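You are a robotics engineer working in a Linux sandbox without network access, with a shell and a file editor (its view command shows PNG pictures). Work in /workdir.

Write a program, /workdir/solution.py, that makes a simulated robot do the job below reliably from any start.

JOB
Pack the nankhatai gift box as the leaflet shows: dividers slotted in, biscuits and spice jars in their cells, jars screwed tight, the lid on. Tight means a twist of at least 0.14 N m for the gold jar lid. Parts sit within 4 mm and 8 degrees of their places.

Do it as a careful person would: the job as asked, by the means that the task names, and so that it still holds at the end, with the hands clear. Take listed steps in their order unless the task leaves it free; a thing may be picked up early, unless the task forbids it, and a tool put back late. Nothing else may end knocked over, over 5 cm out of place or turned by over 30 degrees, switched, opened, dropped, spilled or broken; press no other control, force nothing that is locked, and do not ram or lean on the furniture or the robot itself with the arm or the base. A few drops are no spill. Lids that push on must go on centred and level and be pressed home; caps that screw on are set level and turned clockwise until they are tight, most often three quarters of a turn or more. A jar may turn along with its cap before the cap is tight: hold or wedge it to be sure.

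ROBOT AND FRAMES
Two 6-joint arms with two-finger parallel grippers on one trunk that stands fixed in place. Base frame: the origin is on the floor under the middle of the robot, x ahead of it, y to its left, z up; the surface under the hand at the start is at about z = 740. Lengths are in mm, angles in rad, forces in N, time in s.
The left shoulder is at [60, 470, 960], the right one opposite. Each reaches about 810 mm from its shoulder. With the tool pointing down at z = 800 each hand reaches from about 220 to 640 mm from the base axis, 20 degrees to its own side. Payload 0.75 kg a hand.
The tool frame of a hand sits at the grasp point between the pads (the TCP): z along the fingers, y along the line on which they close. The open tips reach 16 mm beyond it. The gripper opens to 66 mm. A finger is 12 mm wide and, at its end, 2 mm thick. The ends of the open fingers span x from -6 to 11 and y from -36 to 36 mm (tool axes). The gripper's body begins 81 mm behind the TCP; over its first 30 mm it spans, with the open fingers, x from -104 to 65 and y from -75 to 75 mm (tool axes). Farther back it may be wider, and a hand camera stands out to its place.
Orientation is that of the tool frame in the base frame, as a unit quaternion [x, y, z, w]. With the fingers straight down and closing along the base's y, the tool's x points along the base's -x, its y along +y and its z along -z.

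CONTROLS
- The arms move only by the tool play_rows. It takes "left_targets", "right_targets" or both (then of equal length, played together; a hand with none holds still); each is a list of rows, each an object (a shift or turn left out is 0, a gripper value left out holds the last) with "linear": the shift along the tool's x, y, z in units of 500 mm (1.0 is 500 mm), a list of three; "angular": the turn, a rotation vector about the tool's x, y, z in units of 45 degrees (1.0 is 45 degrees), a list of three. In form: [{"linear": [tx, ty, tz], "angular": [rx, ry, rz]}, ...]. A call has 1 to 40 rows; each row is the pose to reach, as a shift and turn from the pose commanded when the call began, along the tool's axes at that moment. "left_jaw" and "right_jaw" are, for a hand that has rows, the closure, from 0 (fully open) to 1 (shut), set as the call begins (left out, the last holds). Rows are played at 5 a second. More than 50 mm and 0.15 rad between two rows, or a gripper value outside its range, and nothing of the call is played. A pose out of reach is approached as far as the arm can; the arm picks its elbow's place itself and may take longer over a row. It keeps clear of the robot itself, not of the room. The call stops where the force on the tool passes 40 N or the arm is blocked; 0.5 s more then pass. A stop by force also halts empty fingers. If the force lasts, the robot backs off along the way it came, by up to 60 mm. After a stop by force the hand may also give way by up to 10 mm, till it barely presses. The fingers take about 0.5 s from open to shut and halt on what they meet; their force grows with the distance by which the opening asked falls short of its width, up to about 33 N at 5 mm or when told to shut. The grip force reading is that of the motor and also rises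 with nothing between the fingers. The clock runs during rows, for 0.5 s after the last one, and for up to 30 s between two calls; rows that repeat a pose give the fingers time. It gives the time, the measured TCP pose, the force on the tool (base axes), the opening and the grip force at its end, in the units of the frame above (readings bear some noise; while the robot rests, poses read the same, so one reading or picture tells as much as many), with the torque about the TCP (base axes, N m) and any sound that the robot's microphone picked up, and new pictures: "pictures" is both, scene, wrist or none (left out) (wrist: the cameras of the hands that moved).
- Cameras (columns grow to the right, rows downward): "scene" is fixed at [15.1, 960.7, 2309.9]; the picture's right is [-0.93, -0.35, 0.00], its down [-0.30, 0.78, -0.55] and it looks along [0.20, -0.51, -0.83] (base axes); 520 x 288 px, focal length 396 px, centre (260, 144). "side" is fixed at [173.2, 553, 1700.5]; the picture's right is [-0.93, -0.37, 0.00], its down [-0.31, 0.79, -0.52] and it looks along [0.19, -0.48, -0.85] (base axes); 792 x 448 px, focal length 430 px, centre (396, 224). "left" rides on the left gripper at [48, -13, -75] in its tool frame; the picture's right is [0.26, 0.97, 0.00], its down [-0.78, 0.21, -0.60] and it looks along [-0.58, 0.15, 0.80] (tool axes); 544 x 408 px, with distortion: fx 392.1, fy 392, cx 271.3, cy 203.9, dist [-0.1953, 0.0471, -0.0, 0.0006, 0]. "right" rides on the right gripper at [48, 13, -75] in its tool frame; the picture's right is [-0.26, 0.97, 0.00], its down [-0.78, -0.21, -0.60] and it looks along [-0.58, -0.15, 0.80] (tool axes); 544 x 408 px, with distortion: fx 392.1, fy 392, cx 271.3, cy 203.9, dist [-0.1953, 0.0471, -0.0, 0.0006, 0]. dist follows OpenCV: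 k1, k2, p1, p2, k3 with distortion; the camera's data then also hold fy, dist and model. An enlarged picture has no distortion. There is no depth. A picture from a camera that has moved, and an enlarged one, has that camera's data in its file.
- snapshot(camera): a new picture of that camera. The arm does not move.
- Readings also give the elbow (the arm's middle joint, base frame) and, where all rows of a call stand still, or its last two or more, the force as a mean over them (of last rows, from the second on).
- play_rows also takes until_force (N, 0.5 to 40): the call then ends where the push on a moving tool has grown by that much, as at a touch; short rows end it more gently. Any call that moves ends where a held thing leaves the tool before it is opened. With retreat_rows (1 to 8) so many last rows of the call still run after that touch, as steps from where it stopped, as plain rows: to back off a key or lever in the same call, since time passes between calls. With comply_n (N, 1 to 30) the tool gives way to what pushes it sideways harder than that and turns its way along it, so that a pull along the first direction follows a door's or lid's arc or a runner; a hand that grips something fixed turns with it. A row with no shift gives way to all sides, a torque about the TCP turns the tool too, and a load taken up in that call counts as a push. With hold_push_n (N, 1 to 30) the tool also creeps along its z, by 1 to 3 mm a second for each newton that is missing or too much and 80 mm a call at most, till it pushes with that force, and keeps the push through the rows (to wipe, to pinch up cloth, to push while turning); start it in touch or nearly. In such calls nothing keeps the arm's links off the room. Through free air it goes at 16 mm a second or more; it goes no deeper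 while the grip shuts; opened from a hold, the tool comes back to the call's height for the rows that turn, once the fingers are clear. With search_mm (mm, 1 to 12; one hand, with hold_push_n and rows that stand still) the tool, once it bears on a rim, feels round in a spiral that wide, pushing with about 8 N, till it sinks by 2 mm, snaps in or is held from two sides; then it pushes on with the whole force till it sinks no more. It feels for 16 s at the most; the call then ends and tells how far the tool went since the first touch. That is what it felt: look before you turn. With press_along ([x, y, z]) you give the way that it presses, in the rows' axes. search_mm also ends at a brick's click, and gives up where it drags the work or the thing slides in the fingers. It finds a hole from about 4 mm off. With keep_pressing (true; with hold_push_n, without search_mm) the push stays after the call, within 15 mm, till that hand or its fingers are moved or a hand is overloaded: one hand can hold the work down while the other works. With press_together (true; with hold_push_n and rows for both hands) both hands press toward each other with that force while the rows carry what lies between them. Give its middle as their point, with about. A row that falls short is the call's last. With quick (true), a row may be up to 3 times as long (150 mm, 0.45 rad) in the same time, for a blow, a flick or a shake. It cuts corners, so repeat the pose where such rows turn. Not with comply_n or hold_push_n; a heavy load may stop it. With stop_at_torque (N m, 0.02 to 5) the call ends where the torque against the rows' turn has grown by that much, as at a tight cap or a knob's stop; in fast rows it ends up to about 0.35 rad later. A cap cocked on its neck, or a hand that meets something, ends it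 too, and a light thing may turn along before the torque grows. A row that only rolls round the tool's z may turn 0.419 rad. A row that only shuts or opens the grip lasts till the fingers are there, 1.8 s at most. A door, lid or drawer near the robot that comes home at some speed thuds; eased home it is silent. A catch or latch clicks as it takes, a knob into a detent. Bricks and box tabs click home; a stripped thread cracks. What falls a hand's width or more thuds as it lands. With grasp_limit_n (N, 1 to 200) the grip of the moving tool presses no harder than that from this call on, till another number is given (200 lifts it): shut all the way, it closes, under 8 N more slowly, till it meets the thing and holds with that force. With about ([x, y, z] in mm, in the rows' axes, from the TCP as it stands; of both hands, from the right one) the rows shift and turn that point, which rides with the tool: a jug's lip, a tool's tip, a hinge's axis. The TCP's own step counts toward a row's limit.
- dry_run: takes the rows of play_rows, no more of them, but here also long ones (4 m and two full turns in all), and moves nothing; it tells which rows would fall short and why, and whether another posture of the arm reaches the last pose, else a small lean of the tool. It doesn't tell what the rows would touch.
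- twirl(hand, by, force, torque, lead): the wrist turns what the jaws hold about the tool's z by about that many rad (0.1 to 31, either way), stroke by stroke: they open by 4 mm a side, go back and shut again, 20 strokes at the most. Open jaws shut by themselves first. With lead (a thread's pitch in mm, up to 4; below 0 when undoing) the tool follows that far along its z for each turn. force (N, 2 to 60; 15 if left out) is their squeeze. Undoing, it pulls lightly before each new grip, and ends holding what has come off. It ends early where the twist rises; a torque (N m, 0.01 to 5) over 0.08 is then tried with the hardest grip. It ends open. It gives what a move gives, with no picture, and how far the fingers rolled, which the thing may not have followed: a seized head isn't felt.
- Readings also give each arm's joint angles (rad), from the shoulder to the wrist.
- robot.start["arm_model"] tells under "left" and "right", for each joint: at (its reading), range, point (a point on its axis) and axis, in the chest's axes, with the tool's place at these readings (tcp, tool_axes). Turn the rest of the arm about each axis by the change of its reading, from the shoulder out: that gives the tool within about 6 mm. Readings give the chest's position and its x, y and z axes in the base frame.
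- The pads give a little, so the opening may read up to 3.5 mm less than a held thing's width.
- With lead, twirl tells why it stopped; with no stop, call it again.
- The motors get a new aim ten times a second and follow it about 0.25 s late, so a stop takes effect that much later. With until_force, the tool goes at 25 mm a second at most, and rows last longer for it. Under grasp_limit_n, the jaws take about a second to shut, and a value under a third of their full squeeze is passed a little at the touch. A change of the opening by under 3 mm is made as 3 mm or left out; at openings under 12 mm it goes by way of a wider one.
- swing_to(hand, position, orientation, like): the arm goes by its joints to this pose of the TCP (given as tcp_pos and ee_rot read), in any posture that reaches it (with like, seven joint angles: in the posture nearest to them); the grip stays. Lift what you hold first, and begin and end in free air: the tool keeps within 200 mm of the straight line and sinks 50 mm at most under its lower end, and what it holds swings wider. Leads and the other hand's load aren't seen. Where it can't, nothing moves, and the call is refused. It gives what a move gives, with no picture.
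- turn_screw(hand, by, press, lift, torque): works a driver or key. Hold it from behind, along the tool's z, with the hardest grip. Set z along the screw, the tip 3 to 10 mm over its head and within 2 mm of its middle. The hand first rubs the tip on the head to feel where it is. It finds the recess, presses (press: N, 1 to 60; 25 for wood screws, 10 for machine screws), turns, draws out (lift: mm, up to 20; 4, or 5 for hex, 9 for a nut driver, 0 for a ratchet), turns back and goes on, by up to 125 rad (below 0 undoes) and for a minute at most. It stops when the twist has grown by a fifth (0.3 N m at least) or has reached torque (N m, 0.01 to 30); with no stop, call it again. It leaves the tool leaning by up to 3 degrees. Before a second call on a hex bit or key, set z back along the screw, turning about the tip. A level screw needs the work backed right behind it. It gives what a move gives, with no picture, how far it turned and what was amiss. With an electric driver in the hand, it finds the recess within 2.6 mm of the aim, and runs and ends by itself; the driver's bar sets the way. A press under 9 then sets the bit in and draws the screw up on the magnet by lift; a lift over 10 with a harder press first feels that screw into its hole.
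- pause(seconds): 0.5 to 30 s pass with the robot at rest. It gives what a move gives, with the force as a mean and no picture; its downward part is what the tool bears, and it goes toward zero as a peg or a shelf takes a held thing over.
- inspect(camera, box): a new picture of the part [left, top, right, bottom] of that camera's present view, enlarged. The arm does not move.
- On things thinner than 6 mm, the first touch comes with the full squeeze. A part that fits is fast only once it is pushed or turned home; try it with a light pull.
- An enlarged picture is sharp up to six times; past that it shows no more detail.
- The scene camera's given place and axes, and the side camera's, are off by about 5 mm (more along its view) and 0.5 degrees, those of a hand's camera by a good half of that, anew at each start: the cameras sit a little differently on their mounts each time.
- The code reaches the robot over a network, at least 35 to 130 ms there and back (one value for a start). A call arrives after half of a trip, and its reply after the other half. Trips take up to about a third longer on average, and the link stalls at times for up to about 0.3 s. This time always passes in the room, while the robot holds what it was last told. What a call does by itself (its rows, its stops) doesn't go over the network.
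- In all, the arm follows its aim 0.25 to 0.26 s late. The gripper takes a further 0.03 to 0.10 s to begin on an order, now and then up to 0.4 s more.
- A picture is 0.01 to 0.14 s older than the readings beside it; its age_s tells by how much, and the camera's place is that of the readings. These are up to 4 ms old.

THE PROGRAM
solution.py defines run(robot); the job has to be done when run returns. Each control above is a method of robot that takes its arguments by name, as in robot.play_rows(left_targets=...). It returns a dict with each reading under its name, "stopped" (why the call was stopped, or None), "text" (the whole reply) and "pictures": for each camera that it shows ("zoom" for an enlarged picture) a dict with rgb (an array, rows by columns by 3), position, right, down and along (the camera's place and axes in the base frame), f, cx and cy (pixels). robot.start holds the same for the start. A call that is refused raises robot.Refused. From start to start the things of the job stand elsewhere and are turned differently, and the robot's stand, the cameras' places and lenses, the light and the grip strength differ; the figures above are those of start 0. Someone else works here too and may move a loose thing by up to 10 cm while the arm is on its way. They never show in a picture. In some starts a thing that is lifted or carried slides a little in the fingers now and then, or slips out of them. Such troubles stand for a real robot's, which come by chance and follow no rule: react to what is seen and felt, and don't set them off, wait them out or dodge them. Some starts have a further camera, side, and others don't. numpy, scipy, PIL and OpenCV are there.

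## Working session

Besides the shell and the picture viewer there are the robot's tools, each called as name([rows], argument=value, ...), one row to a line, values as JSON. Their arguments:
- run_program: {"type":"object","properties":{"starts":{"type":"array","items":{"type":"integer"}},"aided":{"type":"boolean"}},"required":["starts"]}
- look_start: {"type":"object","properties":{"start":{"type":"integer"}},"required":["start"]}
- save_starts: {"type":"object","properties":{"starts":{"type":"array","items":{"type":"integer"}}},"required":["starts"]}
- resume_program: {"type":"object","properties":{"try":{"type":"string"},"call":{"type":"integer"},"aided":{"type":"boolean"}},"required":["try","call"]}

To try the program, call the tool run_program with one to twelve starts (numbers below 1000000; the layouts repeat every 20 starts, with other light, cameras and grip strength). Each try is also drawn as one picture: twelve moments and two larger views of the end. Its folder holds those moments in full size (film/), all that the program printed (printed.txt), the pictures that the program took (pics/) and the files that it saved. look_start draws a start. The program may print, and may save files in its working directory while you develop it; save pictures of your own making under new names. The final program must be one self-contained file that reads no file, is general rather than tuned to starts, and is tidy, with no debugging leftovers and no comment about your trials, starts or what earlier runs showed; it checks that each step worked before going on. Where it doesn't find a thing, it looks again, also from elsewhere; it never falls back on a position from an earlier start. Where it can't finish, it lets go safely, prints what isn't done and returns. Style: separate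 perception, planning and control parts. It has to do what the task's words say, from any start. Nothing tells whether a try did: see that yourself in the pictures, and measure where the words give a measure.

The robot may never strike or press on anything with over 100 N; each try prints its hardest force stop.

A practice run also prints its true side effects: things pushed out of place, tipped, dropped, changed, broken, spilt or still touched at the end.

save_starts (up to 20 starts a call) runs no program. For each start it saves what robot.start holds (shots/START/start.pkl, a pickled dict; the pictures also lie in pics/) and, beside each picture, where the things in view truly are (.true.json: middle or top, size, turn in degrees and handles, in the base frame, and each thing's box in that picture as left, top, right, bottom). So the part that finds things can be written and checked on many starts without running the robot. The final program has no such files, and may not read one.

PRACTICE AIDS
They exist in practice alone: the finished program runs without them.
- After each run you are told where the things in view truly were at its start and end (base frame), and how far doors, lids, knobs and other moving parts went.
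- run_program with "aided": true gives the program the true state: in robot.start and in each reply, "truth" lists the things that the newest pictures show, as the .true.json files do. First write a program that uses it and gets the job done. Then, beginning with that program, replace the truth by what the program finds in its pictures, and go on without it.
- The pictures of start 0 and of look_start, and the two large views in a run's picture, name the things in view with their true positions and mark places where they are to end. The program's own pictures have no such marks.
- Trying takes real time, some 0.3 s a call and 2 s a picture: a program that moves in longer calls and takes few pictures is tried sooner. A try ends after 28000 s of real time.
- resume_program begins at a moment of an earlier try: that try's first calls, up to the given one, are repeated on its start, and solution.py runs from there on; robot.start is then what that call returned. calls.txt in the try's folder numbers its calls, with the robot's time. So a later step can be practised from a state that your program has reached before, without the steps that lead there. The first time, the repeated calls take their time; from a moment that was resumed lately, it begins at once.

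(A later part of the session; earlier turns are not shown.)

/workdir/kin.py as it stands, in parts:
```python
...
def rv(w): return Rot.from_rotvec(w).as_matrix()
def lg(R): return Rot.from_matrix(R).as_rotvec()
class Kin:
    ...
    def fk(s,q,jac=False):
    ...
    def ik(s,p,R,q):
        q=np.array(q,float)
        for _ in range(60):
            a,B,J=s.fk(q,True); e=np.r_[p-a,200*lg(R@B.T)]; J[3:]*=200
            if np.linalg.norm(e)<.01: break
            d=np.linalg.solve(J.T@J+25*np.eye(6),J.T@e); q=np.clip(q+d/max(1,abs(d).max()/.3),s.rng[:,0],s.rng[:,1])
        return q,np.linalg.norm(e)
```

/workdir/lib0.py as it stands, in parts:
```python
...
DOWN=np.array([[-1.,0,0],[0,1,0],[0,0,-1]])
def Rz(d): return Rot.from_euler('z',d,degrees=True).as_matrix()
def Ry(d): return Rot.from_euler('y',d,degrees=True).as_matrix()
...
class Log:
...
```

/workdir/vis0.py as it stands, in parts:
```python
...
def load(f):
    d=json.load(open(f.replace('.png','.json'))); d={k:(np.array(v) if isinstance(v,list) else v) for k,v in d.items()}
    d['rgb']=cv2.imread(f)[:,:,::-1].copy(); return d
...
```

View /workdir/v/a.png

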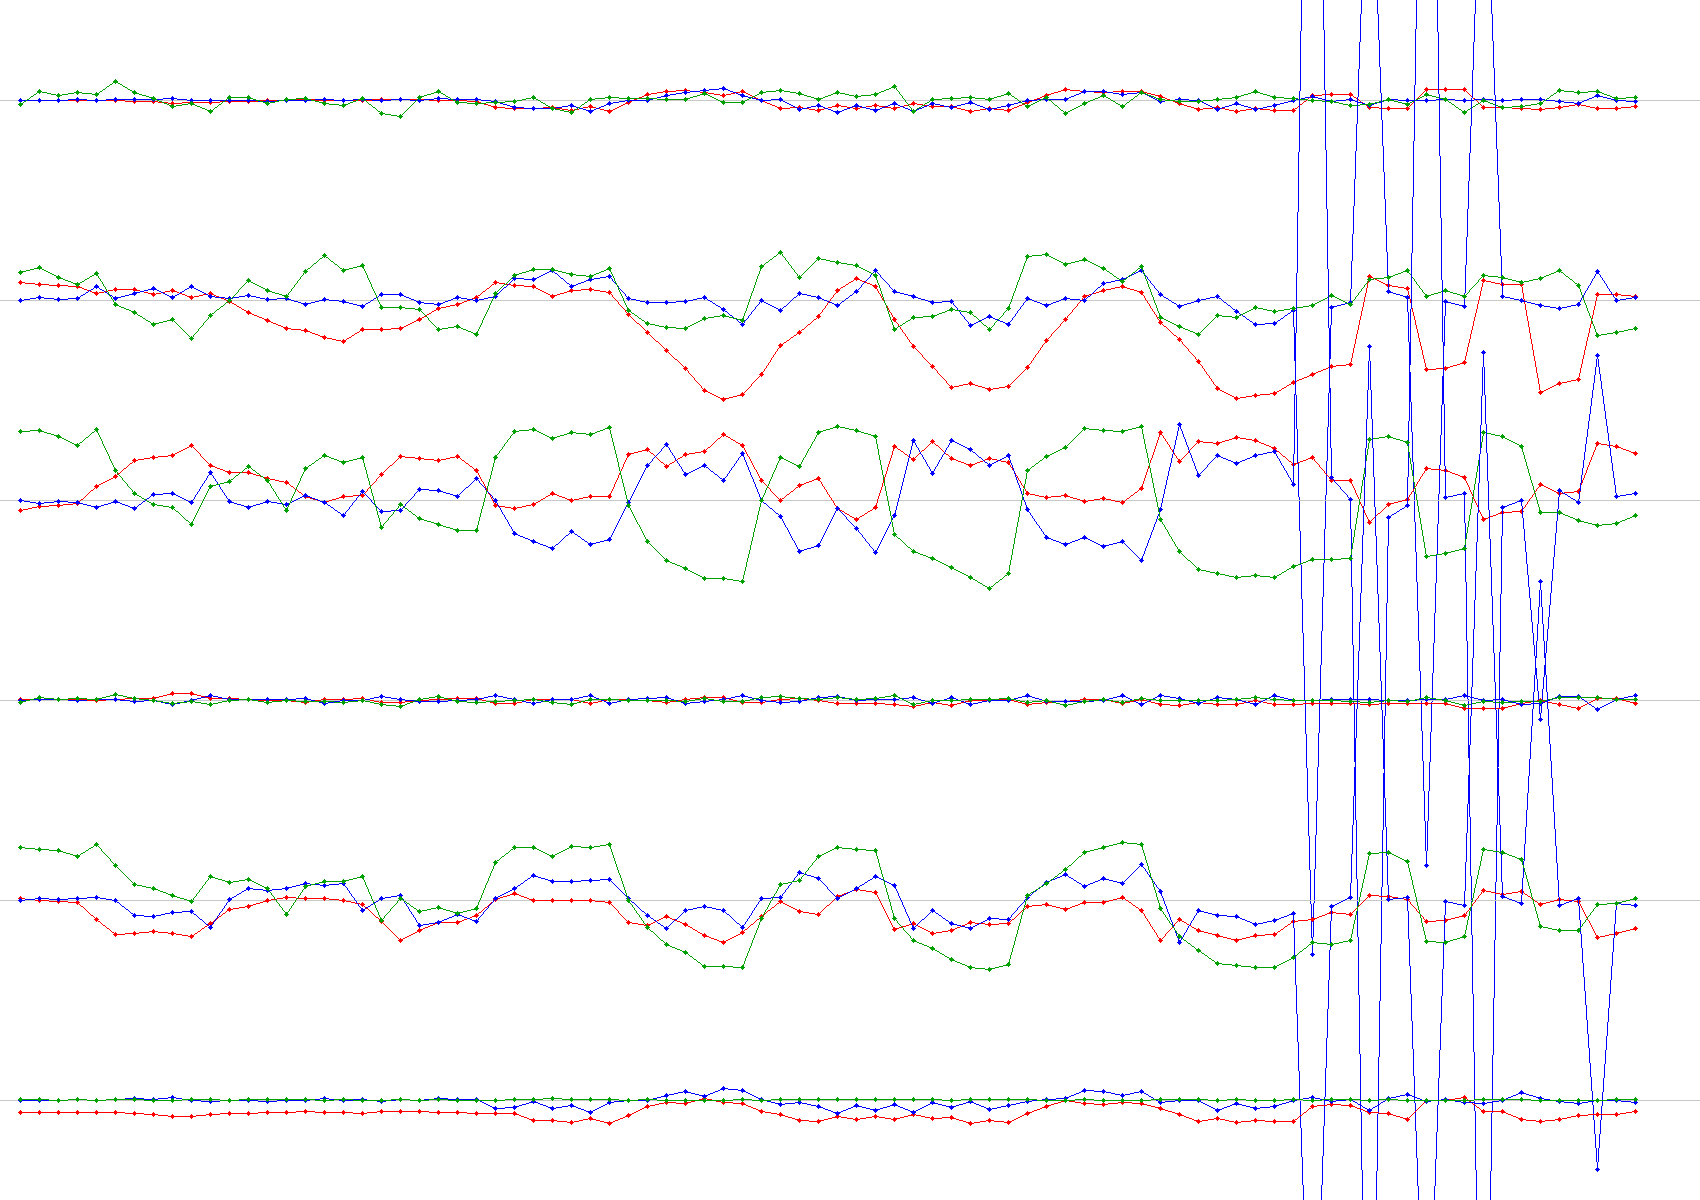

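```bash
cd /workdir; cat lib0.py kin.py > solution.py; cat >> solution.py <<'E'
def run(robot):
    robot=Log(robot); st=robot.start
    K={s:Kin(st,s) for s in ('left','right')}
    print(robot.dry_run(left_targets=[{'linear':[0,0,0]}])['text'])
    print(robot.dry_run(left_targets=[{'linear':[-1,0,0]}])['text'])
    cmd={}
    for s,y in (('left',350),('right',-350)):
        r=robot.swing_to(hand=s,position=[350,y,950],orientation=[0,1,0,0])
        cmd[s]=K[s].ik(np.array([350,y,950.]),DOWN,K[s].at)[0]
        print(r[s+'_tcp_pos'],r[s+'_ee_rot'],r['t'])
    data=[]
    def go(Q,n):
        a={}
        for s in Q:
            p,R=K[s].fk(cmd[s]); rows=[]
            for k in range(1,n+1):
                b,B=K[s].fk(cmd[s]+(Q[s]-cmd[s])*k/n)
                rows.append({'linear':list(R.T@(b-p)/500),'angular':list(lg(R.T@B)/(np.pi/4))})
            a[s+'_targets']=rows+rows[-1:]
        r=robot.play_rows(**a)
        for s in Q:
            qm=K[s].ik(np.array(r[s+'_tcp_pos']),Rot.from_quat(r[s+'_ee_rot']).as_matrix(),np.array(r[s+'_joint angles'])[K[s].keep])[0]
            data.append((s,cmd[s],Q[s],qm)); cmd[s]=Q[s]
    for rad,z,tilt,az,yaw in ((400,900,0,20,0),(250,900,0,10,30),(330,880,0,20,0),(480,880,0,30,0),(540,880,0,35,40),(575,880,0,35,-40),(620,900,15,35,0),(660,900,30,38,0),(520,900,25,30,50),(450,1000,0,30,0)):
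        Q={}
        for s,sg in (('left',-1),('right',1)):
            A=Rz(sg*az); p=np.array([60,-470*sg,z])+A@[rad,0,0]
            Q[s],e=K[s].ik(p,A@Rz(sg*yaw)@Ry(-tilt)@DOWN,cmd[s])
        go(Q,12)
        d=np.array([.02,-.05,.05,.03,.04,.03])
        for m in (1,-1,1):
            go({s:Q[s]+m*d for s in Q},4)
    pickle.dump(data,open('fr.pkl','wb'))
E
```

```text
(no output)
```

run_program(starts=[15,16,4])

```text
start 15: the program ran to its end; ended at 85 s after 44 calls; force stops 0; side effects: none; picture: runs/006_start15/film.png
truly, at the start (base frame, mm): gift box middle [597.0, 98.0, 753.0], turned -90.0 degrees; long divider middle [530.0, 350.0, 758.0], turned -90.0 degrees; long divider middle [570.0, 350.0, 758.0], turned -90.0 degrees; short divider middle [610.0, 350.0, 758.0], turned -90.0 degrees; short divider middle [650.0, 350.0, 758.0], turned -90.0 degrees; square saffron jar middle [361.0, 507.0, 762.0], turned 129.0 degrees; square pistachio jar middle [463.0, 294.0, 770.0], turned -11.0 degrees; square clove jar middle [483.0, 369.0, 770.0], turned -75.0 degrees; cardamom biscuit case middle [442.0, -196.0, 764.0], turned -94.0 degrees; rose biscuit case middle [378.0, -109.0, 764.0], turned -94.0 degrees; cocoa biscuit case middle [356.0, -309.0, 764.0], turned -74.0 degrees; cocoa biscuit case middle [448.0, -115.0, 764.0], turned -94.0 degrees; rose biscuit case middle [520.0, -361.0, 756.0], turned 115.0 degrees; cardamom biscuit case middle [372.0, -191.0, 764.0], turned -94.0 degrees; gift box lid middle [586.0, -207.0, 786.0], turned -94.0 degrees; gold jar lid middle [485.0, 473.0, 753.0], turned -167.0 degrees
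truly, at the end (base frame, mm): gift box middle [597.0, 98.0, 753.0], turned -90.0 degrees; long divider middle [530.0, 350.0, 758.0], turned -90.0 degrees; long divider middle [570.0, 350.0, 758.0], turned -90.0 degrees; short divider middle [610.0, 350.0, 758.0], turned -90.0 degrees; short divider middle [650.0, 350.0, 758.0], turned -90.0 degrees; square saffron jar middle [361.0, 507.0, 762.0], turned 129.0 degrees; square pistachio jar middle [463.0, 294.0, 770.0], turned -11.0 degrees; square clove jar middle [483.0, 369.0, 770.0], turned -75.0 degrees; cardamom biscuit case middle [442.0, -196.0, 764.0], turned -94.0 degrees; rose biscuit case middle [378.0, -109.0, 764.0], turned -94.0 degrees; cocoa biscuit case middle [356.0, -309.0, 764.0], turned -74.0 degrees; cocoa biscuit case middle [448.0, -115.0, 764.0], turned -94.0 degrees; rose biscuit case middle [520.0, -361.0, 756.0], turned 115.0 degrees; cardamom biscuit case middle [372.0, -191.0, 764.0], turned -94.0 degrees; gift box lid middle [586.0, -207.0, 786.0], turned -94.0 degrees; gold jar lid middle [485.0, 473.0, 753.0], turned -167.0 degrees
every row is in reach
left hand would fall short: row 1 (row 1: the arm is stretched; short by 348.0 mm and 0.0 rad; no clear posture reaches the last pose from here)
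[348.9, 350.1, 943.7] [0.001, 1.0, 0.004, -0.011] 1.8
[349.2, -349.3, 943.7] [-0.001, 1.0, -0.004, -0.011] 3.7

start 16: the program ran to its end; ended at 82 s after 44 calls; force stops 0; side effects: none; picture: runs/006_start16/film.png
truly, at the start (base frame, mm): gift box middle [533.0, 95.0, 753.0], turned 6.0 degrees; long divider middle [530.0, 350.0, 758.0], turned -90.0 degrees; long divider middle [570.0, 350.0, 758.0], turned -90.0 degrees; short divider middle [610.0, 350.0, 758.0], turned -90.0 degrees; short divider middle [650.0, 350.0, 758.0], turned -90.0 degrees; square saffron jar middle [385.0, 505.0, 762.0], turned 34.0 degrees; square pistachio jar middle [326.0, 418.0, 767.0], turned -91.0 degrees; square clove jar middle [460.0, 430.0, 770.0], turned -90.0 degrees; cardamom biscuit case middle [349.0, -325.0, 764.0], turned -159.0 degrees; rose biscuit case middle [331.0, -129.0, 763.0], turned 95.0 degrees; cocoa biscuit case middle [502.0, -368.0, 756.0], turned 107.0 degrees; cocoa biscuit case middle [437.0, -123.0, 764.0], turned -90.0 degrees; rose biscuit case middle [437.0, -287.0, 764.0], turned -90.0 degrees; cardamom biscuit case middle [367.0, -205.0, 764.0], turned -90.0 degrees; gift box lid middle [582.0, -205.0, 786.0], turned -90.0 degrees; gold jar lid middle [544.0, 499.0, 746.0], turned 60.0 degrees
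truly, at the end (base frame, mm): gift box middle [533.0, 95.0, 753.0], turned 6.0 degrees; long divider middle [530.0, 350.0, 758.0], turned -90.0 degrees; long divider middle [570.0, 350.0, 758.0], turned -90.0 degrees; short divider middle [610.0, 350.0, 758.0], turned -90.0 degrees; short divider middle [650.0, 350.0, 758.0], turned -90.0 degrees; square saffron jar middle [385.0, 505.0, 762.0], turned 34.0 degrees; square pistachio jar middle [326.0, 418.0, 767.0], turned -91.0 degrees; square clove jar middle [460.0, 430.0, 770.0], turned -90.0 degrees; cardamom biscuit case middle [349.0, -325.0, 764.0], turned -159.0 degrees; rose biscuit case middle [331.0, -129.0, 763.0], turned 95.0 degrees; cocoa biscuit case middle [502.0, -368.0, 756.0], turned 107.0 degrees; cocoa biscuit case middle [437.0, -123.0, 764.0], turned -90.0 degrees; rose biscuit case middle [437.0, -287.0, 764.0], turned -90.0 degrees; cardamom biscuit case middle [367.0, -205.0, 764.0], turned -90.0 degrees; gift box lid middle [582.0, -205.0, 786.0], turned -90.0 degrees; gold jar lid middle [544.0, 499.0, 746.0], turned 60.0 degrees
every row is in reach
left hand would fall short: row 1 (row 1: the arm is stretched; short by 316.0 mm and 0.0 rad; no clear posture reaches the last pose from here)
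[348.9, 349.3, 943.7] [0.0, 1.0, 0.004, -0.011] 1.5
[349.6, -350.0, 943.4] [0.0, 1.0, -0.006, -0.01] 3.2

start 4: the program ran to its end; ended at 83 s after 44 calls; force stops 0; side effects: none; picture: runs/006_start4/film.png
truly, at the start (base frame, mm): gift box middle [554.0, -53.0, 753.0], turned -89.0 degrees; long divider middle [582.0, 232.0, 758.0], turned -89.0 degrees; long divider middle [622.0, 233.0, 758.0], turned -89.0 degrees; short divider middle [662.0, 234.0, 758.0], turned -89.0 degrees; short divider middle [702.0, 235.0, 758.0], turned -89.0 degrees; square saffron jar middle [458.0, 238.0, 770.0], turned 120.0 degrees; square pistachio jar middle [514.0, 150.0, 770.0], turned -89.0 degrees; square clove jar middle [398.0, 401.0, 762.0], turned -41.0 degrees; cardamom biscuit case middle [487.0, -305.0, 764.0], turned -90.0 degrees; rose biscuit case middle [378.0, -190.0, 762.0], turned 125.0 degrees; cocoa biscuit case middle [426.0, -474.0, 756.0], turned 139.0 degrees; cocoa biscuit case middle [487.0, -223.0, 764.0], turned -90.0 degrees; rose biscuit case middle [487.0, -387.0, 764.0], turned -90.0 degrees; cardamom biscuit case middle [405.0, -327.0, 764.0], turned 114.0 degrees; gift box lid middle [632.0, -305.0, 786.0], turned -90.0 degrees; gold jar lid middle [622.0, 449.0, 746.0], turned -18.0 degrees
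truly, at the end (base frame, mm): gift box middle [554.0, -53.0, 753.0], turned -89.0 degrees; long divider middle [582.0, 232.0, 758.0], turned -89.0 degrees; long divider middle [622.0, 233.0, 758.0], turned -89.0 degrees; short divider middle [662.0, 234.0, 758.0], turned -89.0 degrees; short divider middle [702.0, 235.0, 758.0], turned -89.0 degrees; square saffron jar middle [458.0, 238.0, 770.0], turned 120.0 degrees; square pistachio jar middle [514.0, 150.0, 770.0], turned -89.0 degrees; square clove jar middle [398.0, 401.0, 762.0], turned -41.0 degrees; cardamom biscuit case middle [487.0, -305.0, 764.0], turned -90.0 degrees; rose biscuit case middle [378.0, -190.0, 762.0], turned 125.0 degrees; cocoa biscuit case middle [426.0, -474.0, 756.0], turned 139.0 degrees; cocoa biscuit case middle [487.0, -223.0, 764.0], turned -90.0 degrees; rose biscuit case middle [487.0, -387.0, 764.0], turned -90.0 degrees; cardamom biscuit case middle [405.0, -327.0, 764.0], turned 114.0 degrees; gift box lid middle [632.0, -305.0, 786.0], turned -90.0 degrees; gold jar lid middle [622.0, 449.0, 746.0], turned -18.0 degrees
every row is in reach
left hand would fall short: row 1 (row 1: the arm is stretched; short by 363.0 mm and 0.0 rad; no clear posture reaches the last pose from here)
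[349.0, 350.0, 943.5] [0.001, 1.0, 0.003, -0.011] 1.8
[349.4, -350.1, 943.2] [-0.003, 1.0, -0.005, -0.01] 3.3
```

```bash
cd /workdir; cat > t4.py <<'E'
from kin import *
import pickle
np.set_printoptions(precision=1,suppress=True,linewidth=200)
for s in (15,16,4):
    D=pickle.load(open(f'runs/006_start{s}/fr.pkl','rb')); st=pickle.load(open(f'runs/006_start{s}/log.pkl','rb'))[0][2]
    for side in ('left','right'):
        K=Kin(st,side); d=[x for x in D if x[0]==side]
        if side=='right' and s!=15: continue
        print(s,side)
        for i in range(0,len(d),4):
            a,b=d[i+2],d[i+3]; ea=(a[2]-a[3])*1000; eb=(b[2]-b[3])*1000; sg=np.sign(b[2]-b[1])
            print(np.round(d[i][2][[1,2,4]],2).tolist(),'mid',(ea+eb)/2,'half',(eb-ea)/2*sg)
E
python3 t4.py
```

```text
15 left
[0.25, 1.79, 1.1] mid [  4.  -17.1  -5.6  -2.3  -2.9   7.5] half [ 3.7 13.1 10.8  4.4  1.6  3.3]
[-0.2, 2.35, 0.98] mid [-1.9 -6.9 -8.4  0.9  2.8 -2.6] half [3.7 5.1 2.9 3.5 8.9 2.9]
[0.09, 2.1, 0.95] mid [  3.8 -12.5  -4.2  -0.9  -2.1   4.9] half [3.  9.  8.4 0.3 3.1 6.1]
[0.52, 1.43, 1.19] mid [  0.4 -22.5  -6.5   0.9   1.3  -0.8] half [-1.1 17.  12.3  2.4  2.6 -0.2]
[0.74, 1.04, 1.36] mid [  0.5 -19.4 -10.2   2.4   1.3  -1.7] half [ 1.5 14.5  3.7  2.5  6.6  2.6]
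[0.92, 0.69, 1.53] mid [ -1.  -31.4   6.8   0.5  -3.8  -1.2] half [-1.1 14.8  5.9  3.   3.4 -0.7]
[0.88, 0.74, 1.27] mid [  0.1 -29.2  -1.   -0.   -6.5   4.5] half [ 1.9 22.4 19.3  3.8 -2.   2.6]
[0.84, 0.87, 0.9] mid [  2.3 -26.8  -4.4  -3.1  -4.3   6. ] half [ 3.5 16.6  7.1  1.7  5.9  2. ]
[0.49, 1.48, 0.98] mid [ -4.9 -23.1  -2.9   6.   -1.2  -6.4] half [ 1.7 13.6  4.4  2.7  6.4  6.6]
[0.32, 1.34, 1.48] mid [  0.5 -19.6  -1.8   1.2  -4.5   0.6] half [ 2.6 10.   1.3  4.   4.6  0.8]
15 right
[0.25, 1.79, 1.1] mid [ -1.8 -18.3  -6.5   1.7   3.5  -3.1] half [ 2.  12.3  6.4  5.3  6.   4.3]
[-0.19, 2.35, 0.98] mid [-5.6 -5.2 -9.5  3.5  0.7 -7.9] half [ 0.6  4.2  4.7  0.8  6.  -0.5]
[0.09, 2.1, 0.95] mid [ -4.1 -11.5  -7.4   0.5  -3.2  -2.8] half [ 1.3 10.6 10.5  4.3  1.1  1. ]
[0.52, 1.43, 1.19] mid [  1.5 -18.9 -10.3   3.4   1.9   1.4] half [ 2.  12.4  3.8  0.8  7.9  3.6]
[0.74, 1.04, 1.37] mid [  1.4 -18.8 -14.3   1.6   1.7   1.6] half [ 2.3 14.5  3.1  1.4 10.1  4.3]
[0.92, 0.69, 1.53] mid [  0.1 -14.8 -24.7  -2.5   7.1  -1. ] half [-1.9 16.   7.6  3.6  3.8 -0.2]
[0.88, 0.74, 1.27] mid [ -0.6 -28.4   0.7   2.   -8.3  -1.7] half [ 2.4 10.3 -3.5  2.2  8.1  4.3]
[0.84, 0.87, 0.91] mid [  0.9 -24.6 -10.   -3.1   0.3   4.7] half [ 1.9 12.7  2.9  2.7  4.8  2. ]
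[0.49, 1.48, 0.98] mid [  1.5 -22.7  -3.7   4.9  -5.4  -0.4] half [ 0.6 16.8 12.3  5.7 -1.1 -0.1]
[0.32, 1.34, 1.48] mid [  3.2 -17.6 -13.4   0.9   3.2   1.5] half [ 3.4 14.2  5.1  2.6  7.5  2. ]
16 left
[0.25, 1.79, 1.1] mid [ -0.1 -11.2 -11.1  -1.8   0.6   1.1] half [ 1.9 10.6  7.3  3.8  0.7  1.8]
[-0.2, 2.35, 0.98] mid [ 0.5 -9.3 -7.4 -2.4  2.7  2.8] half [5.3 9.4 8.8 1.2 1.9 5.2]
[0.09, 2.1, 0.95] mid [ -1.8 -10.8  -8.3   0.    0.2  -1.2] half [1.9 8.3 4.4 1.1 6.3 2.5]
[0.52, 1.43, 1.19] mid [  0.9 -16.2 -11.5  -1.1   0.4  -1.7] half [ 2.9 11.9  4.5  2.   3.5  4.2]
[0.74, 1.04, 1.36] mid [ -2.  -24.5  -3.4   3.3  -1.4  -3.1] half [ 1.1 20.4 14.   3.7 -2.8  3.4]
[0.92, 0.69, 1.53] mid [ -0.8 -25.6  -3.1   0.2  -3.3  -2. ] half [ 0.2 13.3  1.   3.9  4.8 -0.4]
[0.88, 0.74, 1.27] mid [  0.4 -23.  -11.3  -1.2   1.1   4.3] half [ 1.2 16.1  4.3  3.8  5.8  1. ]
[0.84, 0.87, 0.9] mid [  0.4 -25.2 -10.8  -1.3   3.4   4.7] half [ 2.4 14.6  2.5 -0.   3.6  2.5]
[0.49, 1.48, 0.98] mid [ -0.1 -19.   -7.9   0.8  -1.    3.2] half [ 2.  14.   8.   3.7  4.9  1.7]
[0.32, 1.34, 1.48] mid [  0.7 -19.8  -3.4   0.8  -4.6   1.7] half [ 2.5 13.5  8.3  2.6  3.6 -0.1]
4 left
[0.25, 1.79, 1.1] mid [  0.9 -14.6  -8.1  -0.7   0.8   0.7] half [ 1.3 12.6  9.2  3.   2.8  2.6]
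[-0.2, 2.35, 0.98] mid [  3.4 -12.   -4.2   0.    1.6   5.3] half [-1.6  8.4  8.5  3.3  2.4  0. ]
[0.09, 2.1, 0.95] mid [ -1.8 -16.3  -5.1   1.2   2.3  -1.9] half [2.1 5.6 2.5 2.6 7.3 1.9]
[0.52, 1.43, 1.19] mid [ -0.5 -17.9 -11.7   1.4   3.7   0. ] half [ 2.2 13.3  7.   1.9  2.2 -0.5]
[0.74, 1.04, 1.36] mid [  1.3 -23.3  -5.8   0.5  -1.3   0.8] half [ 1.3 17.1 12.   4.7 -1.1  3.2]
[0.92, 0.69, 1.53] mid [  0.6 -27.   -1.6   0.1  -0.7   2.6] half [ 1.4 10.8 -3.   2.6  7.5  3.9]
[0.88, 0.74, 1.27] mid [ -0.1 -28.1  -1.6  -0.5  -8.9   2.4] half [ 1.9 17.8  8.7  2.8  0.1  0.5]
[0.84, 0.87, 0.9] mid [  1.7 -30.2  -0.6  -2.2  -4.7   2.9] half [ 1.8 14.5  1.8  2.7  8.9 -0.4]
[0.49, 1.48, 0.98] mid [ -1.  -20.7  -5.2   2.8  -2.8  -1.3] half [ 2.4 12.6  4.3  0.6  6.   3.5]
[0.32, 1.34, 1.48] mid [ -0.9 -20.9   1.1  -1.1  -7.5   0.4] half [ 1.6  7.9 -0.4  3.1  8.7  2.7]
```

```bash
cd /workdir; cat > t4.py <<'E'
from kin import *
import pickle
np.set_printoptions(precision=1,suppress=True,linewidth=200)
rows=[]
for s in (15,16,4):
    D=pickle.load(open(f'runs/006_start{s}/fr.pkl','rb')); st=pickle.load(open(f'runs/006_start{s}/log.pkl','rb'))[0][2]
    for side in ('left','right'):
        K=Kin(st,side); d=[x for x in D if x[0]==side]
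        for i,x in enumerate(d):
            if i%4<2: continue
            q=x[3]; p,R,J=K.fk(q,True); pc,Rc=K.fk(x[2]); sg=np.sign(x[2]-x[1])
            a1=q[1]+.196;a2=q[1]+q[2];a3=a2+q[4]
            g3=np.sin(a3)*np.ones(1)[0]; g2=np.sin(a2); g1=np.sin(a1)
            g=-J[2]/1000
            rows.append((s,side,J,sg,np.r_[pc-p,lg(Rc@R.T)],g1,g2,g[4],q))
def design(r):
    s,side,J,sg,e,g1,g2,g3,q=r
    F=np.zeros((6,16))
    F[0,0]=sg[0];F[3,1]=sg[3];F[5,2]=sg[5];F[4,3]=sg[4];F[4,4]=g3
    F[2,5]=g2;F[2,6]=g3;F[2,7]=sg[2];F[2,8]=sg[2]*g2
    F[1,9]=g1;F[1,10]=g2;F[1,11]=g3;F[1,12]=sg[1];F[1,13]=sg[1]*g1; F[1,14]=sg[1]*g3;F[4,15]=1
    return J@F/1000
W=np.array([1,1,1,150,150,150])
A=np.vstack([design(r)*W[:,None] for r in rows]);b=np.concatenate([r[4]*W for r in rows])
x=np.linalg.solve(A.T@A+np.eye(16)*1e-3,A.T@b);print(x)
res=np.array([(r[4]-design(r)@x)*[1,1,1,57.3,57.3,57.3] for r in rows])
np.set_printoptions(precision=2)
print(res.std(0),abs(res).max(0))
for k in range(6): print(res[20*k:20*k+20].mean(0),res[20*k:20*k+20].std(0))
print(res[:20])
E
python3 t4.py
```

```text
[  1.4   3.1   1.9   3.7 -13.2  -7.    4.3  12.1  -6.  -14.  -12.  -28.9   8.1   9.2   5.4  -0.4]
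[0.83 0.87 0.7  0.14 0.16 0.14] [2.38 2.78 2.72 0.41 0.5  0.38]
[-0.44  0.02 -0.01 -0.04  0.02  0.05] [0.91 1.26 0.83 0.13 0.14 0.13]
[ 0.22  0.4   0.33  0.1  -0.03 -0.02] [0.87 1.12 0.84 0.15 0.12 0.13]
[ 0.17  0.12 -0.17  0.    0.04  0.05] [0.69 0.56 0.48 0.11 0.13 0.14]
[ 0.    0.26 -0.33  0.06  0.03 -0.04] [0.63 0.65 0.56 0.14 0.21 0.15]
[-0.36  0.    0.09 -0.03 -0.01  0.06] [0.7  0.58 0.62 0.11 0.13 0.12]
[-0.24  0.13  0.07  0.05 -0.05 -0.1 ] [0.91 0.74 0.57 0.11 0.16 0.08]
[[ 1.01 -0.43  0.61  0.11 -0.21  0.15]
 [-1.35 -1.85 -0.3   0.02 -0.16  0.12]
 [-0.12  1.09 -0.45 -0.01  0.01  0.05]
 [ 0.47 -0.44  0.64 -0.01  0.36 -0.08]
 [-0.29 -1.02  0.03 -0.1  -0.01 -0.02]
 [-1.06 -0.72 -1.18  0.22  0.04  0.08]
 [ 0.13 -2.03  1.26 -0.13 -0.07 -0.05]
 [-0.94  1.68  1.2  -0.01  0.02 -0.04]
 [-0.39 -0.71 -1.27 -0.1   0.14 -0.12]
 [-0.38 -0.57 -0.18 -0.01  0.17 -0.08]
 [-1.96  0.13  0.54  0.07  0.16 -0.01]
 [-0.68  2.78 -0.67  0.1   0.2  -0.01]
 [ 1.17 -0.26  0.98 -0.15 -0.2   0.24]
 [-1.72  0.65  0.01 -0.15 -0.04  0.27]
 [ 0.38 -0.12 -0.06 -0.18 -0.11  0.26]
 [-2.19 -0.92 -0.63  0.13  0.03  0.02]
 [ 0.26  2.05  0.05 -0.2  -0.12 -0.07]
 [ 0.19  1.32  1.41 -0.29  0.09  0.24]
 [-1.14  0.94 -1.53  0.04  0.11  0.13]
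 [-0.28 -1.23 -0.57 -0.17 -0.03 -0.11]]
```

```bash
cd /workdir; cat > lib1.py <<'E'
import numpy as np, cv2, pickle
from scipy.spatial.transform import Rotation as Rot
DOWN=np.array([[-1.,0,0],[0,1,0],[0,0,-1]])
def Rz(d): return Rot.from_euler('z',d,degrees=True).as_matrix()
def Ry(d): return Rot.from_euler('y',d,degrees=True).as_matrix()
def Rx(d): return Rot.from_euler('x',d,degrees=True).as_matrix()
np.set_printoptions(precision=1,suppress=True,linewidth=200)
class Arm:
    def __init__(s,robot,side):
        s.robot=robot; s.side=side; s.K=Kin(robot.start,side); s.read(robot.start); s.s=np.zeros(6); s.cmd=s.q+s.lag(s.q,s.s)
    def lag(s,q,sg):
        g1=np.sin(q[1]+.196); g2=np.sin(q[1]+q[2]); g3=-s.K.fk(q,True)[2][2,4]/1000
        sag=np.array([0,-14*g1-12*g2-29*g3,-7*g2+4*g3,0,-13*g3,0])
        half=np.array([2,8+9*abs(g1)+5*g3,6.3,2.5,4.2,2])
        return (sag+sg*half)/1000
    def read(s,r):
        s.r=r
        s.p=np.array(r[s.side+'_tcp_pos']); s.R=Rot.from_quat(r[s.side+'_ee_rot']).as_matrix()
        s.gap=r[s.side+'_finger_gap']; s.f=np.array(r[s.side+'_ft_force']); s.q=s.K.ik(s.p,s.R,np.array(r[s.side+'_joint angles'])[s.K.keep])[0]
    def move(s,p,R=None,step=30,jaw=None,hold=1,free=True,say=True,**kw):
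        R=s.R if R is None else R; p=np.array(p,float)
        d=p-s.p; w=lg(R@s.R.T)
        n=int(max(1,np.ceil(np.linalg.norm(d)/step),np.ceil(np.linalg.norm(w)/0.11)))
        a,A=s.K.fk(s.cmd); q=s.q; q0=q; ref=q.copy(); sg=s.s.copy(); rows=[]
        for k in range(1,n+1):
            q,e=s.K.ik(s.p+d*k/n,rv(w*k/n)@s.R,q)
            sg=np.clip(sg+(q-ref)/.001,-1,1); ref=q
            c=q+s.lag(q,sg); b,B=s.K.fk(c)
            rows.append({'linear':list(A.T@(b-a)/500),'angular':list(lg(A.T@B)/(np.pi/4))})
        args={s.side+'_targets':rows+rows[-1:]*hold}
        if jaw is not None: args[s.side+'_jaw']=jaw
        r=s.robot.play_rows(**args,**kw); s.read(r); s.cmd=c; s.s=sg
        if free:
            z=s.lag(s.q,0); s.s=np.where(abs(s.q-q0)>.003,sg,np.clip((c-s.q-z)/(s.lag(s.q,1)-z),-1,1)); s.cmd=s.q+s.lag(s.q,s.s)
        if say: print(s.side,'by',d,'err',s.p-p,np.degrees(lg(s.R@R.T)),'f',s.f,'gap',s.gap,r['stopped'] or '','t',r['t'])
        return r
def project(pic,P):
    d=np.atleast_2d(P)-pic['position']
    x=d@pic['right']/(d@pic['along']); y=d@pic['down']/(d@pic['along'])
    if 'dist' in pic:
        r2=x*x+y*y; k=1+pic['dist'][0]*r2+pic['dist'][1]*r2*r2; x=x*k; y=y*k
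    return np.stack([pic['f']*x+pic['cx'],pic['f']*y+pic['cy']],1)
E
sed -n '/^class Log/,$p' lib0.py >> lib1.py
cat kin.py lib1.py > solution.py; cat >> solution.py <<'E'
def run(robot):
    robot=Log(robot); st=robot.start
    A={s:Arm(robot,s) for s in ('left','right')}
    b=np.array([t['centre'] for t in st['truth'] if t['name']=='gift box'][0])
    rng=np.random.default_rng(1)
    A['right'].move([300,-450,1000],DOWN)
    for side,sg in (('left',-1),('right',1)):
        a=A[side]; sh=np.array([60,-470*sg,0]); az=np.degrees(np.arctan2(*(b-sh)[[1,0]]))
        for dist,yaw,out,lat,dyaw in ((300,0,0,0,0),(220,0,0,0,0),(330,0,25,0,0),(400,0,40,0,0),(220,0,25,0,0),(250,40,10,25,0),(250,-40,10,-25,0),(250,90,15,0,0),(250,-90,15,0,0),(200,0,0,0,0),(350,30,30,20,0),(350,-30,30,-20,0)):
            R=Rz(az)@Ry(-out)@Rx(lat)@Rz(yaw)@DOWN
            cam=np.array([48,13*sg,-75.]); look=np.array([-.36,-.1*sg,.93])
            p=b-R@(cam+look*dist)
            q,e=a.K.ik(p,R,a.q)
            if e>1 or q[2]<.15: print('skip',dist,yaw,out,lat); continue
            a.move(p,R,pictures='wrist')
        if side=='left':
            p0=np.array([420,60,850.]); a.move(p0,DOWN)
            for k in range(8):
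                p=p0+rng.uniform(-15,15,3); a.move(p,DOWN); a.move(p,DOWN)
                a.move(p+np.r_[rng.uniform(-1.5,1.5,2),-6],DOWN,step=3); a.move(a.p+[0,0,-15],DOWN,step=3)
        a.move([300,-450*sg,1000],DOWN)
E
cat > run.txt <<'E'
E
```

```text
(no output)
```

run_program(starts=[0,8], aided=true)

```text
start 0: the program ran to its end; ended at 134 s after 60 calls; force stops 0; side effects: none; picture: runs/007_start0/film.png
truly, at the start (base frame, mm): gift box middle [434.0, 25.0, 753.0], turned -77.0 degrees; long divider middle [480.0, 300.0, 758.0], turned -90.0 degrees; long divider middle [520.0, 300.0, 758.0], turned -90.0 degrees; short divider middle [560.0, 300.0, 758.0], turned -90.0 degrees; short divider middle [600.0, 300.0, 758.0], turned -90.0 degrees; square saffron jar middle [415.0, 373.0, 770.0], turned -23.0 degrees; square pistachio jar middle [429.0, 249.0, 770.0], turned -77.0 degrees; square clove jar middle [518.0, 474.0, 762.0], turned 68.0 degrees; cardamom biscuit case middle [315.0, -338.0, 764.0], turned 177.0 degrees; rose biscuit case middle [288.0, -155.0, 764.0], turned -90.0 degrees; cocoa biscuit case middle [375.0, -438.0, 756.0], turned -171.0 degrees; cocoa biscuit case middle [360.0, -158.0, 764.0], turned 47.0 degrees; rose biscuit case middle [387.0, -337.0, 764.0], turned -90.0 degrees; cardamom biscuit case middle [317.0, -255.0, 764.0], turned -90.0 degrees; gift box lid middle [532.0, -255.0, 786.0], turned -90.0 degrees; gold jar lid middle [328.0, 417.0, 754.0], turned -39.0 degrees
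truly, at the end (base frame, mm): gift box middle [434.0, 25.0, 753.0], turned -77.0 degrees; long divider middle [480.0, 300.0, 758.0], turned -90.0 degrees; long divider middle [520.0, 300.0, 758.0], turned -90.0 degrees; short divider middle [560.0, 300.0, 758.0], turned -90.0 degrees; short divider middle [600.0, 300.0, 758.0], turned -90.0 degrees; square saffron jar middle [415.0, 373.0, 770.0], turned -23.0 degrees; square pistachio jar middle [429.0, 249.0, 770.0], turned -77.0 degrees; square clove jar middle [518.0, 474.0, 762.0], turned 68.0 degrees; cardamom biscuit case middle [315.0, -338.0, 764.0], turned 177.0 degrees; rose biscuit case middle [288.0, -155.0, 764.0], turned -90.0 degrees; cocoa biscuit case middle [375.0, -438.0, 756.0], turned -171.0 degrees; cocoa biscuit case middle [360.0, -158.0, 764.0], turned 47.0 degrees; rose biscuit case middle [387.0, -337.0, 764.0], turned -90.0 degrees; cardamom biscuit case middle [317.0, -255.0, 764.0], turned -90.0 degrees; gift box lid middle [532.0, -255.0, 786.0], turned -90.0 degrees; gold jar lid middle [328.0, 417.0, 754.0], turned -39.0 degrees
 0. ] f [-8.6  9.9  0.2] gap 65.9  t 72.3
left by [-1.2  0.8 -5.9] err [ 0.9 -0.5 -0.5] [-0.2 -0.1  0. ] f [ 10.1 -12.7  -2.5] gap 65.9  t 73.8
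left by [  0.   0. -15.] err [ 0.4  1.  -0.1] [ 0.  -0.2  0. ] f [ 1.7 -0.2  3.6] gap 65.9  t 75.6
left by [ -6.5 -14.6  32. ] err [-0.6  0.1  0.3] [ 0.   0.2 -0.2] f [-0.3  0.  -4.4] gap 65.9  t 76.8
left by [ 0.6 -0.1 -0.3] err [1.2 0.1 2.2] [ 0.1 -0.5  0.3] f [ 0.1 -0.1 -2.5] gap 65.9  t 77.9
left by [-0.4  0.2 -8.2] err [-0.2 -0.9 -2. ] [-0.3  0.5  0. ] f [ 2.2 -2.1  2.4] gap 65.9  t 79.3
left by [  0.   0. -15.] err [-0.1  0.7 -0.6] [ 0.2 -0.2  0. ] f [-1.8  2.7  2.8] gap 65.9  t 81.2
left by [11.5 -2.4 20.8] err [ 0.9 -0.5  1.5] [-0.2  0.   0.2] f [-9.3 10.5  0.9] gap 65.9  t 82.2
left by [-0.9  0.5 -1.5] err [1.  0.2 1.1] [ 0.  -0.1  0. ] f [-0.7  1.1  1.7] gap 65.9  t 83.2
left by [-1.1 -1.5 -7.1] err [-1.2  0.3 -1.9] [ 0.2  0.1 -0.2] f [-3.7  3.6  1. ] gap 65.9  t 84.7
left by [  0.   0. -15.] err [0.  0.1 0.8] [ 0.2  0.1 -0.2] f [-0.3  0.2  2.1] gap 65.9  t 86.5
left by [-131.2  404.7  171.2] err [-3.1 -1.9 -1.5] [-0.3 -0.6  0.3] f [ 6.5 -1.2  0.4] gap 65.9  t 90.5
right by [ 84.8 437.4 -42.1] err [-2.3  1.6  1.2] [0.2 0.2 0. ] f [ -7.8 -11.1  -3.6] gap 65.9  t 94.4
right by [ 26.   16.5 -75.6] err [3.2 0.4 0.3] [ 0.2 -0.3 -0.1] f [ -7.7 -11.2  -1.6] gap 65.9  t 95.9
right by [-90.9 -98.2  50.4] err [-0.5 -2.2  0.7] [0.2 0.1 0. ] f [ 5.4  7.5 -1.1] gap 65.9  t 97.8
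right by [-66.8 -75.2 -15.2] err [ 0.2 -0.1  0.2] [-0.1  0.1 -0.1] f [ 4.1  6.1 -0.8] gap 65.9  t 99.5
right by [123.6 134.  -61.7] err [-0.5 -0.5 -1.4] [-0.4  0.1  0.1] f [-4.6 -5.1  0.7] gap 65.9  t 101.7
right by [ 85.8 -38.6  23.3] err [ 1.  -0.5  1.3] [-0.1 -0.1 -0.4] f [-10.   -7.    0.2] gap 65.9  t 104.3
right by [-136.2  123.4   -6.2] err [-4.   1.   0.3] [ 0.2 -0.   0.8] f [ -4.3 -13.4  -0.4] gap 65.9  t 108.2
right by [113.  -91.1  27.4] err [ 0.6 -1.6 -0.4] [ 0.1  0.2 -0.1] f [-6.6 -7.8 -1. ] gap 65.9  t 113.2
right by [-53.6  70.7   6.6] err [ 2.2 -0.3  0.4] [-0.1 -0.1 -0. ] f [ -6.  -10.6  -0.9] gap 65.9  t 119.9
right by [ 28.8 -16.6 -44.6] err [-0.2 -0.2 -0.4] [-0.1 -0.1 -0.3] f [-4.1 -4.5  1.3] gap 65.9  t 123.8
right by [  -6.3 -193.3   48.1] err [-1.1  0.1 -1.8] [-0.1 -0.1  0.2] f [ 8.1  3.1 -2.8] gap 65.9  t 126.4
right by [-178.7  167.8    1.5] err [-0.5  0.9  1.9] [ 0.2  0.3 -0. ] f [-0.6 -7.9  0.1] gap 65.9  t 129.6
right by [  72.9 -435.4   86.7] err [-0.3 -0.8 -2.8] [ 0.3  0.  -0.2] f [-3.8  0.4 -3.6] gap 65.9  t 133.5

start 8: the program ran to its end; ended at 104 s after 54 calls; force stops 0; side effects: none; picture: runs/007_start8/film.png
truly, at the start (base frame, mm): gift box middle [433.0, 73.0, 753.0], turned -159.0 degrees; long divider middle [480.0, 350.0, 758.0], turned -90.0 degrees; long divider middle [520.0, 350.0, 758.0], turned -90.0 degrees; short divider middle [560.0, 350.0, 758.0], turned -90.0 degrees; short divider middle [600.0, 350.0, 758.0], turned -90.0 degrees; square saffron jar middle [396.0, 354.0, 770.0], turned 147.0 degrees; square pistachio jar middle [410.0, 270.0, 770.0], turned -90.0 degrees; square clove jar middle [316.0, 346.0, 770.0], turned 108.0 degrees; cardamom biscuit case middle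 [387.0, -205.0, 764.0], turned -90.0 degrees; rose biscuit case middle [317.0, -123.0, 764.0], turned -90.0 degrees; cocoa biscuit case middle [294.0, -298.0, 764.0], turned -25.0 degrees; cocoa biscuit case middle [387.0, -123.0, 764.0], turned -90.0 degrees; rose biscuit case middle [445.0, -373.0, 756.0], turned 40.0 degrees; cardamom biscuit case middle [317.0, -205.0, 764.0], turned -90.0 degrees; gift box lid middle [532.0, -205.0, 786.0], turned -90.0 degrees; gold jar lid middle [385.0, 499.0, 746.0], turned -70.0 degrees
truly, at the end (base frame, mm): gift box middle [433.0, 73.0, 753.0], turned -159.0 degrees; long divider middle [480.0, 350.0, 758.0], turned -90.0 degrees; long divider middle [520.0, 350.0, 758.0], turned -90.0 degrees; short divider middle [560.0, 350.0, 758.0], turned -90.0 degrees; short divider middle [600.0, 350.0, 758.0], turned -90.0 degrees; square saffron jar middle [396.0, 354.0, 770.0], turned 147.0 degrees; square pistachio jar middle [410.0, 270.0, 770.0], turned -90.0 degrees; square clove jar middle [316.0, 346.0, 770.0], turned 108.0 degrees; cardamom biscuit case middle [387.0, -205.0, 764.0], turned -90.0 degrees; rose biscuit case middle [317.0, -123.0, 764.0], turned -90.0 degrees; cocoa biscuit case middle [294.0, -298.0, 764.0], turned -25.0 degrees; cocoa biscuit case middle [387.0, -123.0, 764.0], turned -90.0 degrees; rose biscuit case middle [445.0, -373.0, 756.0], turned 40.0 degrees; cardamom biscuit case middle [317.0, -205.0, 764.0], turned -90.0 degrees; gift box lid middle [532.0, -205.0, 786.0], turned -90.0 degrees; gold jar lid middle [385.0, 499.0, 746.0], turned -70.0 degrees
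0.8 -1.7  1.5] err [-0.7 -1.4  0.9] [-0.3 -0.5 -0.3] f [ 12.4 -13.8  -1.6] gap 66.1  t 58.8
left by [ 2.2  2.8 -6.9] err [-0.4 -0.1 -1. ] [ 0.2  0.1 -0.3] f [-9.4 10.4  0.6] gap 66.1  t 60.2
left by [  0.   0. -15.] err [-0.3  0.4 -1.1] [-0.2  0.3  0.5] f [ 2.5 -2.9  2.9] gap 66.1  t 61.9
left by [-1.6  6.1 16.8] err [-0.6  0.7  2.8] [ 0.1 -0.1 -0.1] f [  9.9 -11.7  -2. ] gap 66.1  t 62.9
left by [ 0.6 -0.7 -2.8] err [ 0.5 -0.6 -1.5] [ 0.1 -0.1 -0.1] f [-9.5  9.5  1.1] gap 66.1  t 63.9
left by [-1.5  2.  -4.5] err [ 0.6 -0.3  0.9] [ 0.  -0.2 -0.2] f [ 11.6 -13.6  -2.5] gap 66.1  t 65.0
left by [  0.   0. -15.] err [-0.1 -0.2  1. ] [-0.2  0.2  0.2] f [ 1.1 -2.   4.4] gap 66.1  t 66.8
left by [ -5.7 -13.6  29.5] err [-0.5  2.6 -1.7] [0.3 0.3 0.1] f [-0.2 -0.2 -4.8] gap 66.1  t 67.9
left by [ 0.5 -2.6  1.7] err [0.9 0.7 0.3] [-0.1  0.   0.2] f [-5.2  5.7 -1.9] gap 66.1  t 68.9
left by [-0.1 -0.4 -6.3] err [ 0.5 -2.   0.1] [-0.2 -0.5 -0.1] f [0.1 1.7 3.2] gap 66.1  t 70.2
left by [  0.   0. -15.] err [-1.1 -0.7  0.3] [ 0.1  0.2 -0.2] f [-1.2  1.5  3.9] gap 66.1  t 72.0
left by [11.8  0.1 17.8] err [-0.1  0.2 -0.2] [ 0.2 -0.1  0. ] f [-10.5  10.9  -0.6] gap 66.1  t 72.9
left by [ 0.1 -0.2  0.2] err [ 0.2 -0.5  0.5] [-0.3  0.   0. ] f [-5.8  3.7  0.1] gap 66.1  t 73.9
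left by [-0.3 -0.8 -6.5] err [ 1.9  0.2 -0.2] [ 0.1 -0.1  0. ] f [-8.7 10.1  0.8] gap 66.1  t 75.3
left by [  0.   0. -15.] err [-0.9  0.8  1.3] [ 0.  -0.1  0.1] f [ 1.2 -2.4  3.4] gap 66.1  t 77.0
left by [-133.4  404.1  169. ] err [ 0.8 -3.3  0.7] [-0.3 -0.1 -0.2] f [ 5.6 -1.1  0.4] gap 66.1  t 81.0
skip 300 0 0 0
skip 220 0 0 0
right by [ 25.3 400.8 -64.9] err [ 0.9 -1.3 -0.4] [-0.1 -0.   0.3] f [-4.8 -6.7  0.1] gap 66.1  t 84.7
right by [-64.6 -79.1 -14.1] err [0.4 1.5 1.8] [ 0.1 -0.  -0.4] f [ 3.7  6.1 -1.7] gap 66.1  t 86.3
right by [117.2 137.8 -63.3] err [-4.5 -1.4 -1.7] [-0.5  0.1  0.2] f [-5.8 -8.   0.4] gap 66.1  t 88.5
right by [ 91.5 -33.8  23.6] err [ 4.2 -0.5 -0.6] [ 0.1 -0.1 -0.1] f [-13.6 -12.   -0.6] gap 66.1  t 90.9
skip 250 -40 10 -25
right by [-31.8  32.2  23.4] err [-1.7  2.2  2.3] [ 0.1 -0.2  0.1] f [14.  15.2  0.5] gap 66.1  t 93.7
skip 250 -90 15 0
skip 200 0 0 0
right by [ -20.5 -144.7    7.4] err [ 3.2 -0.  -2.1] [-0.  -0.1 -0. ] f [ 9.2  4.4 -2.6] gap 66.1  t 96.5
right by [-190.3  159.6    1.8] err [-5.5 -0.4 -0.8] [ 0.1  0.6 -0.1] f [-0.5 -9.6 -0.5] gap 66.1  t 99.7
right by [  76.8 -472.8   89.4] err [ 0.5  0.1 -0.5] [0.2 0.1 0.1] f [-6.   0.5 -3.6] gap 66.1  t 103.8
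```

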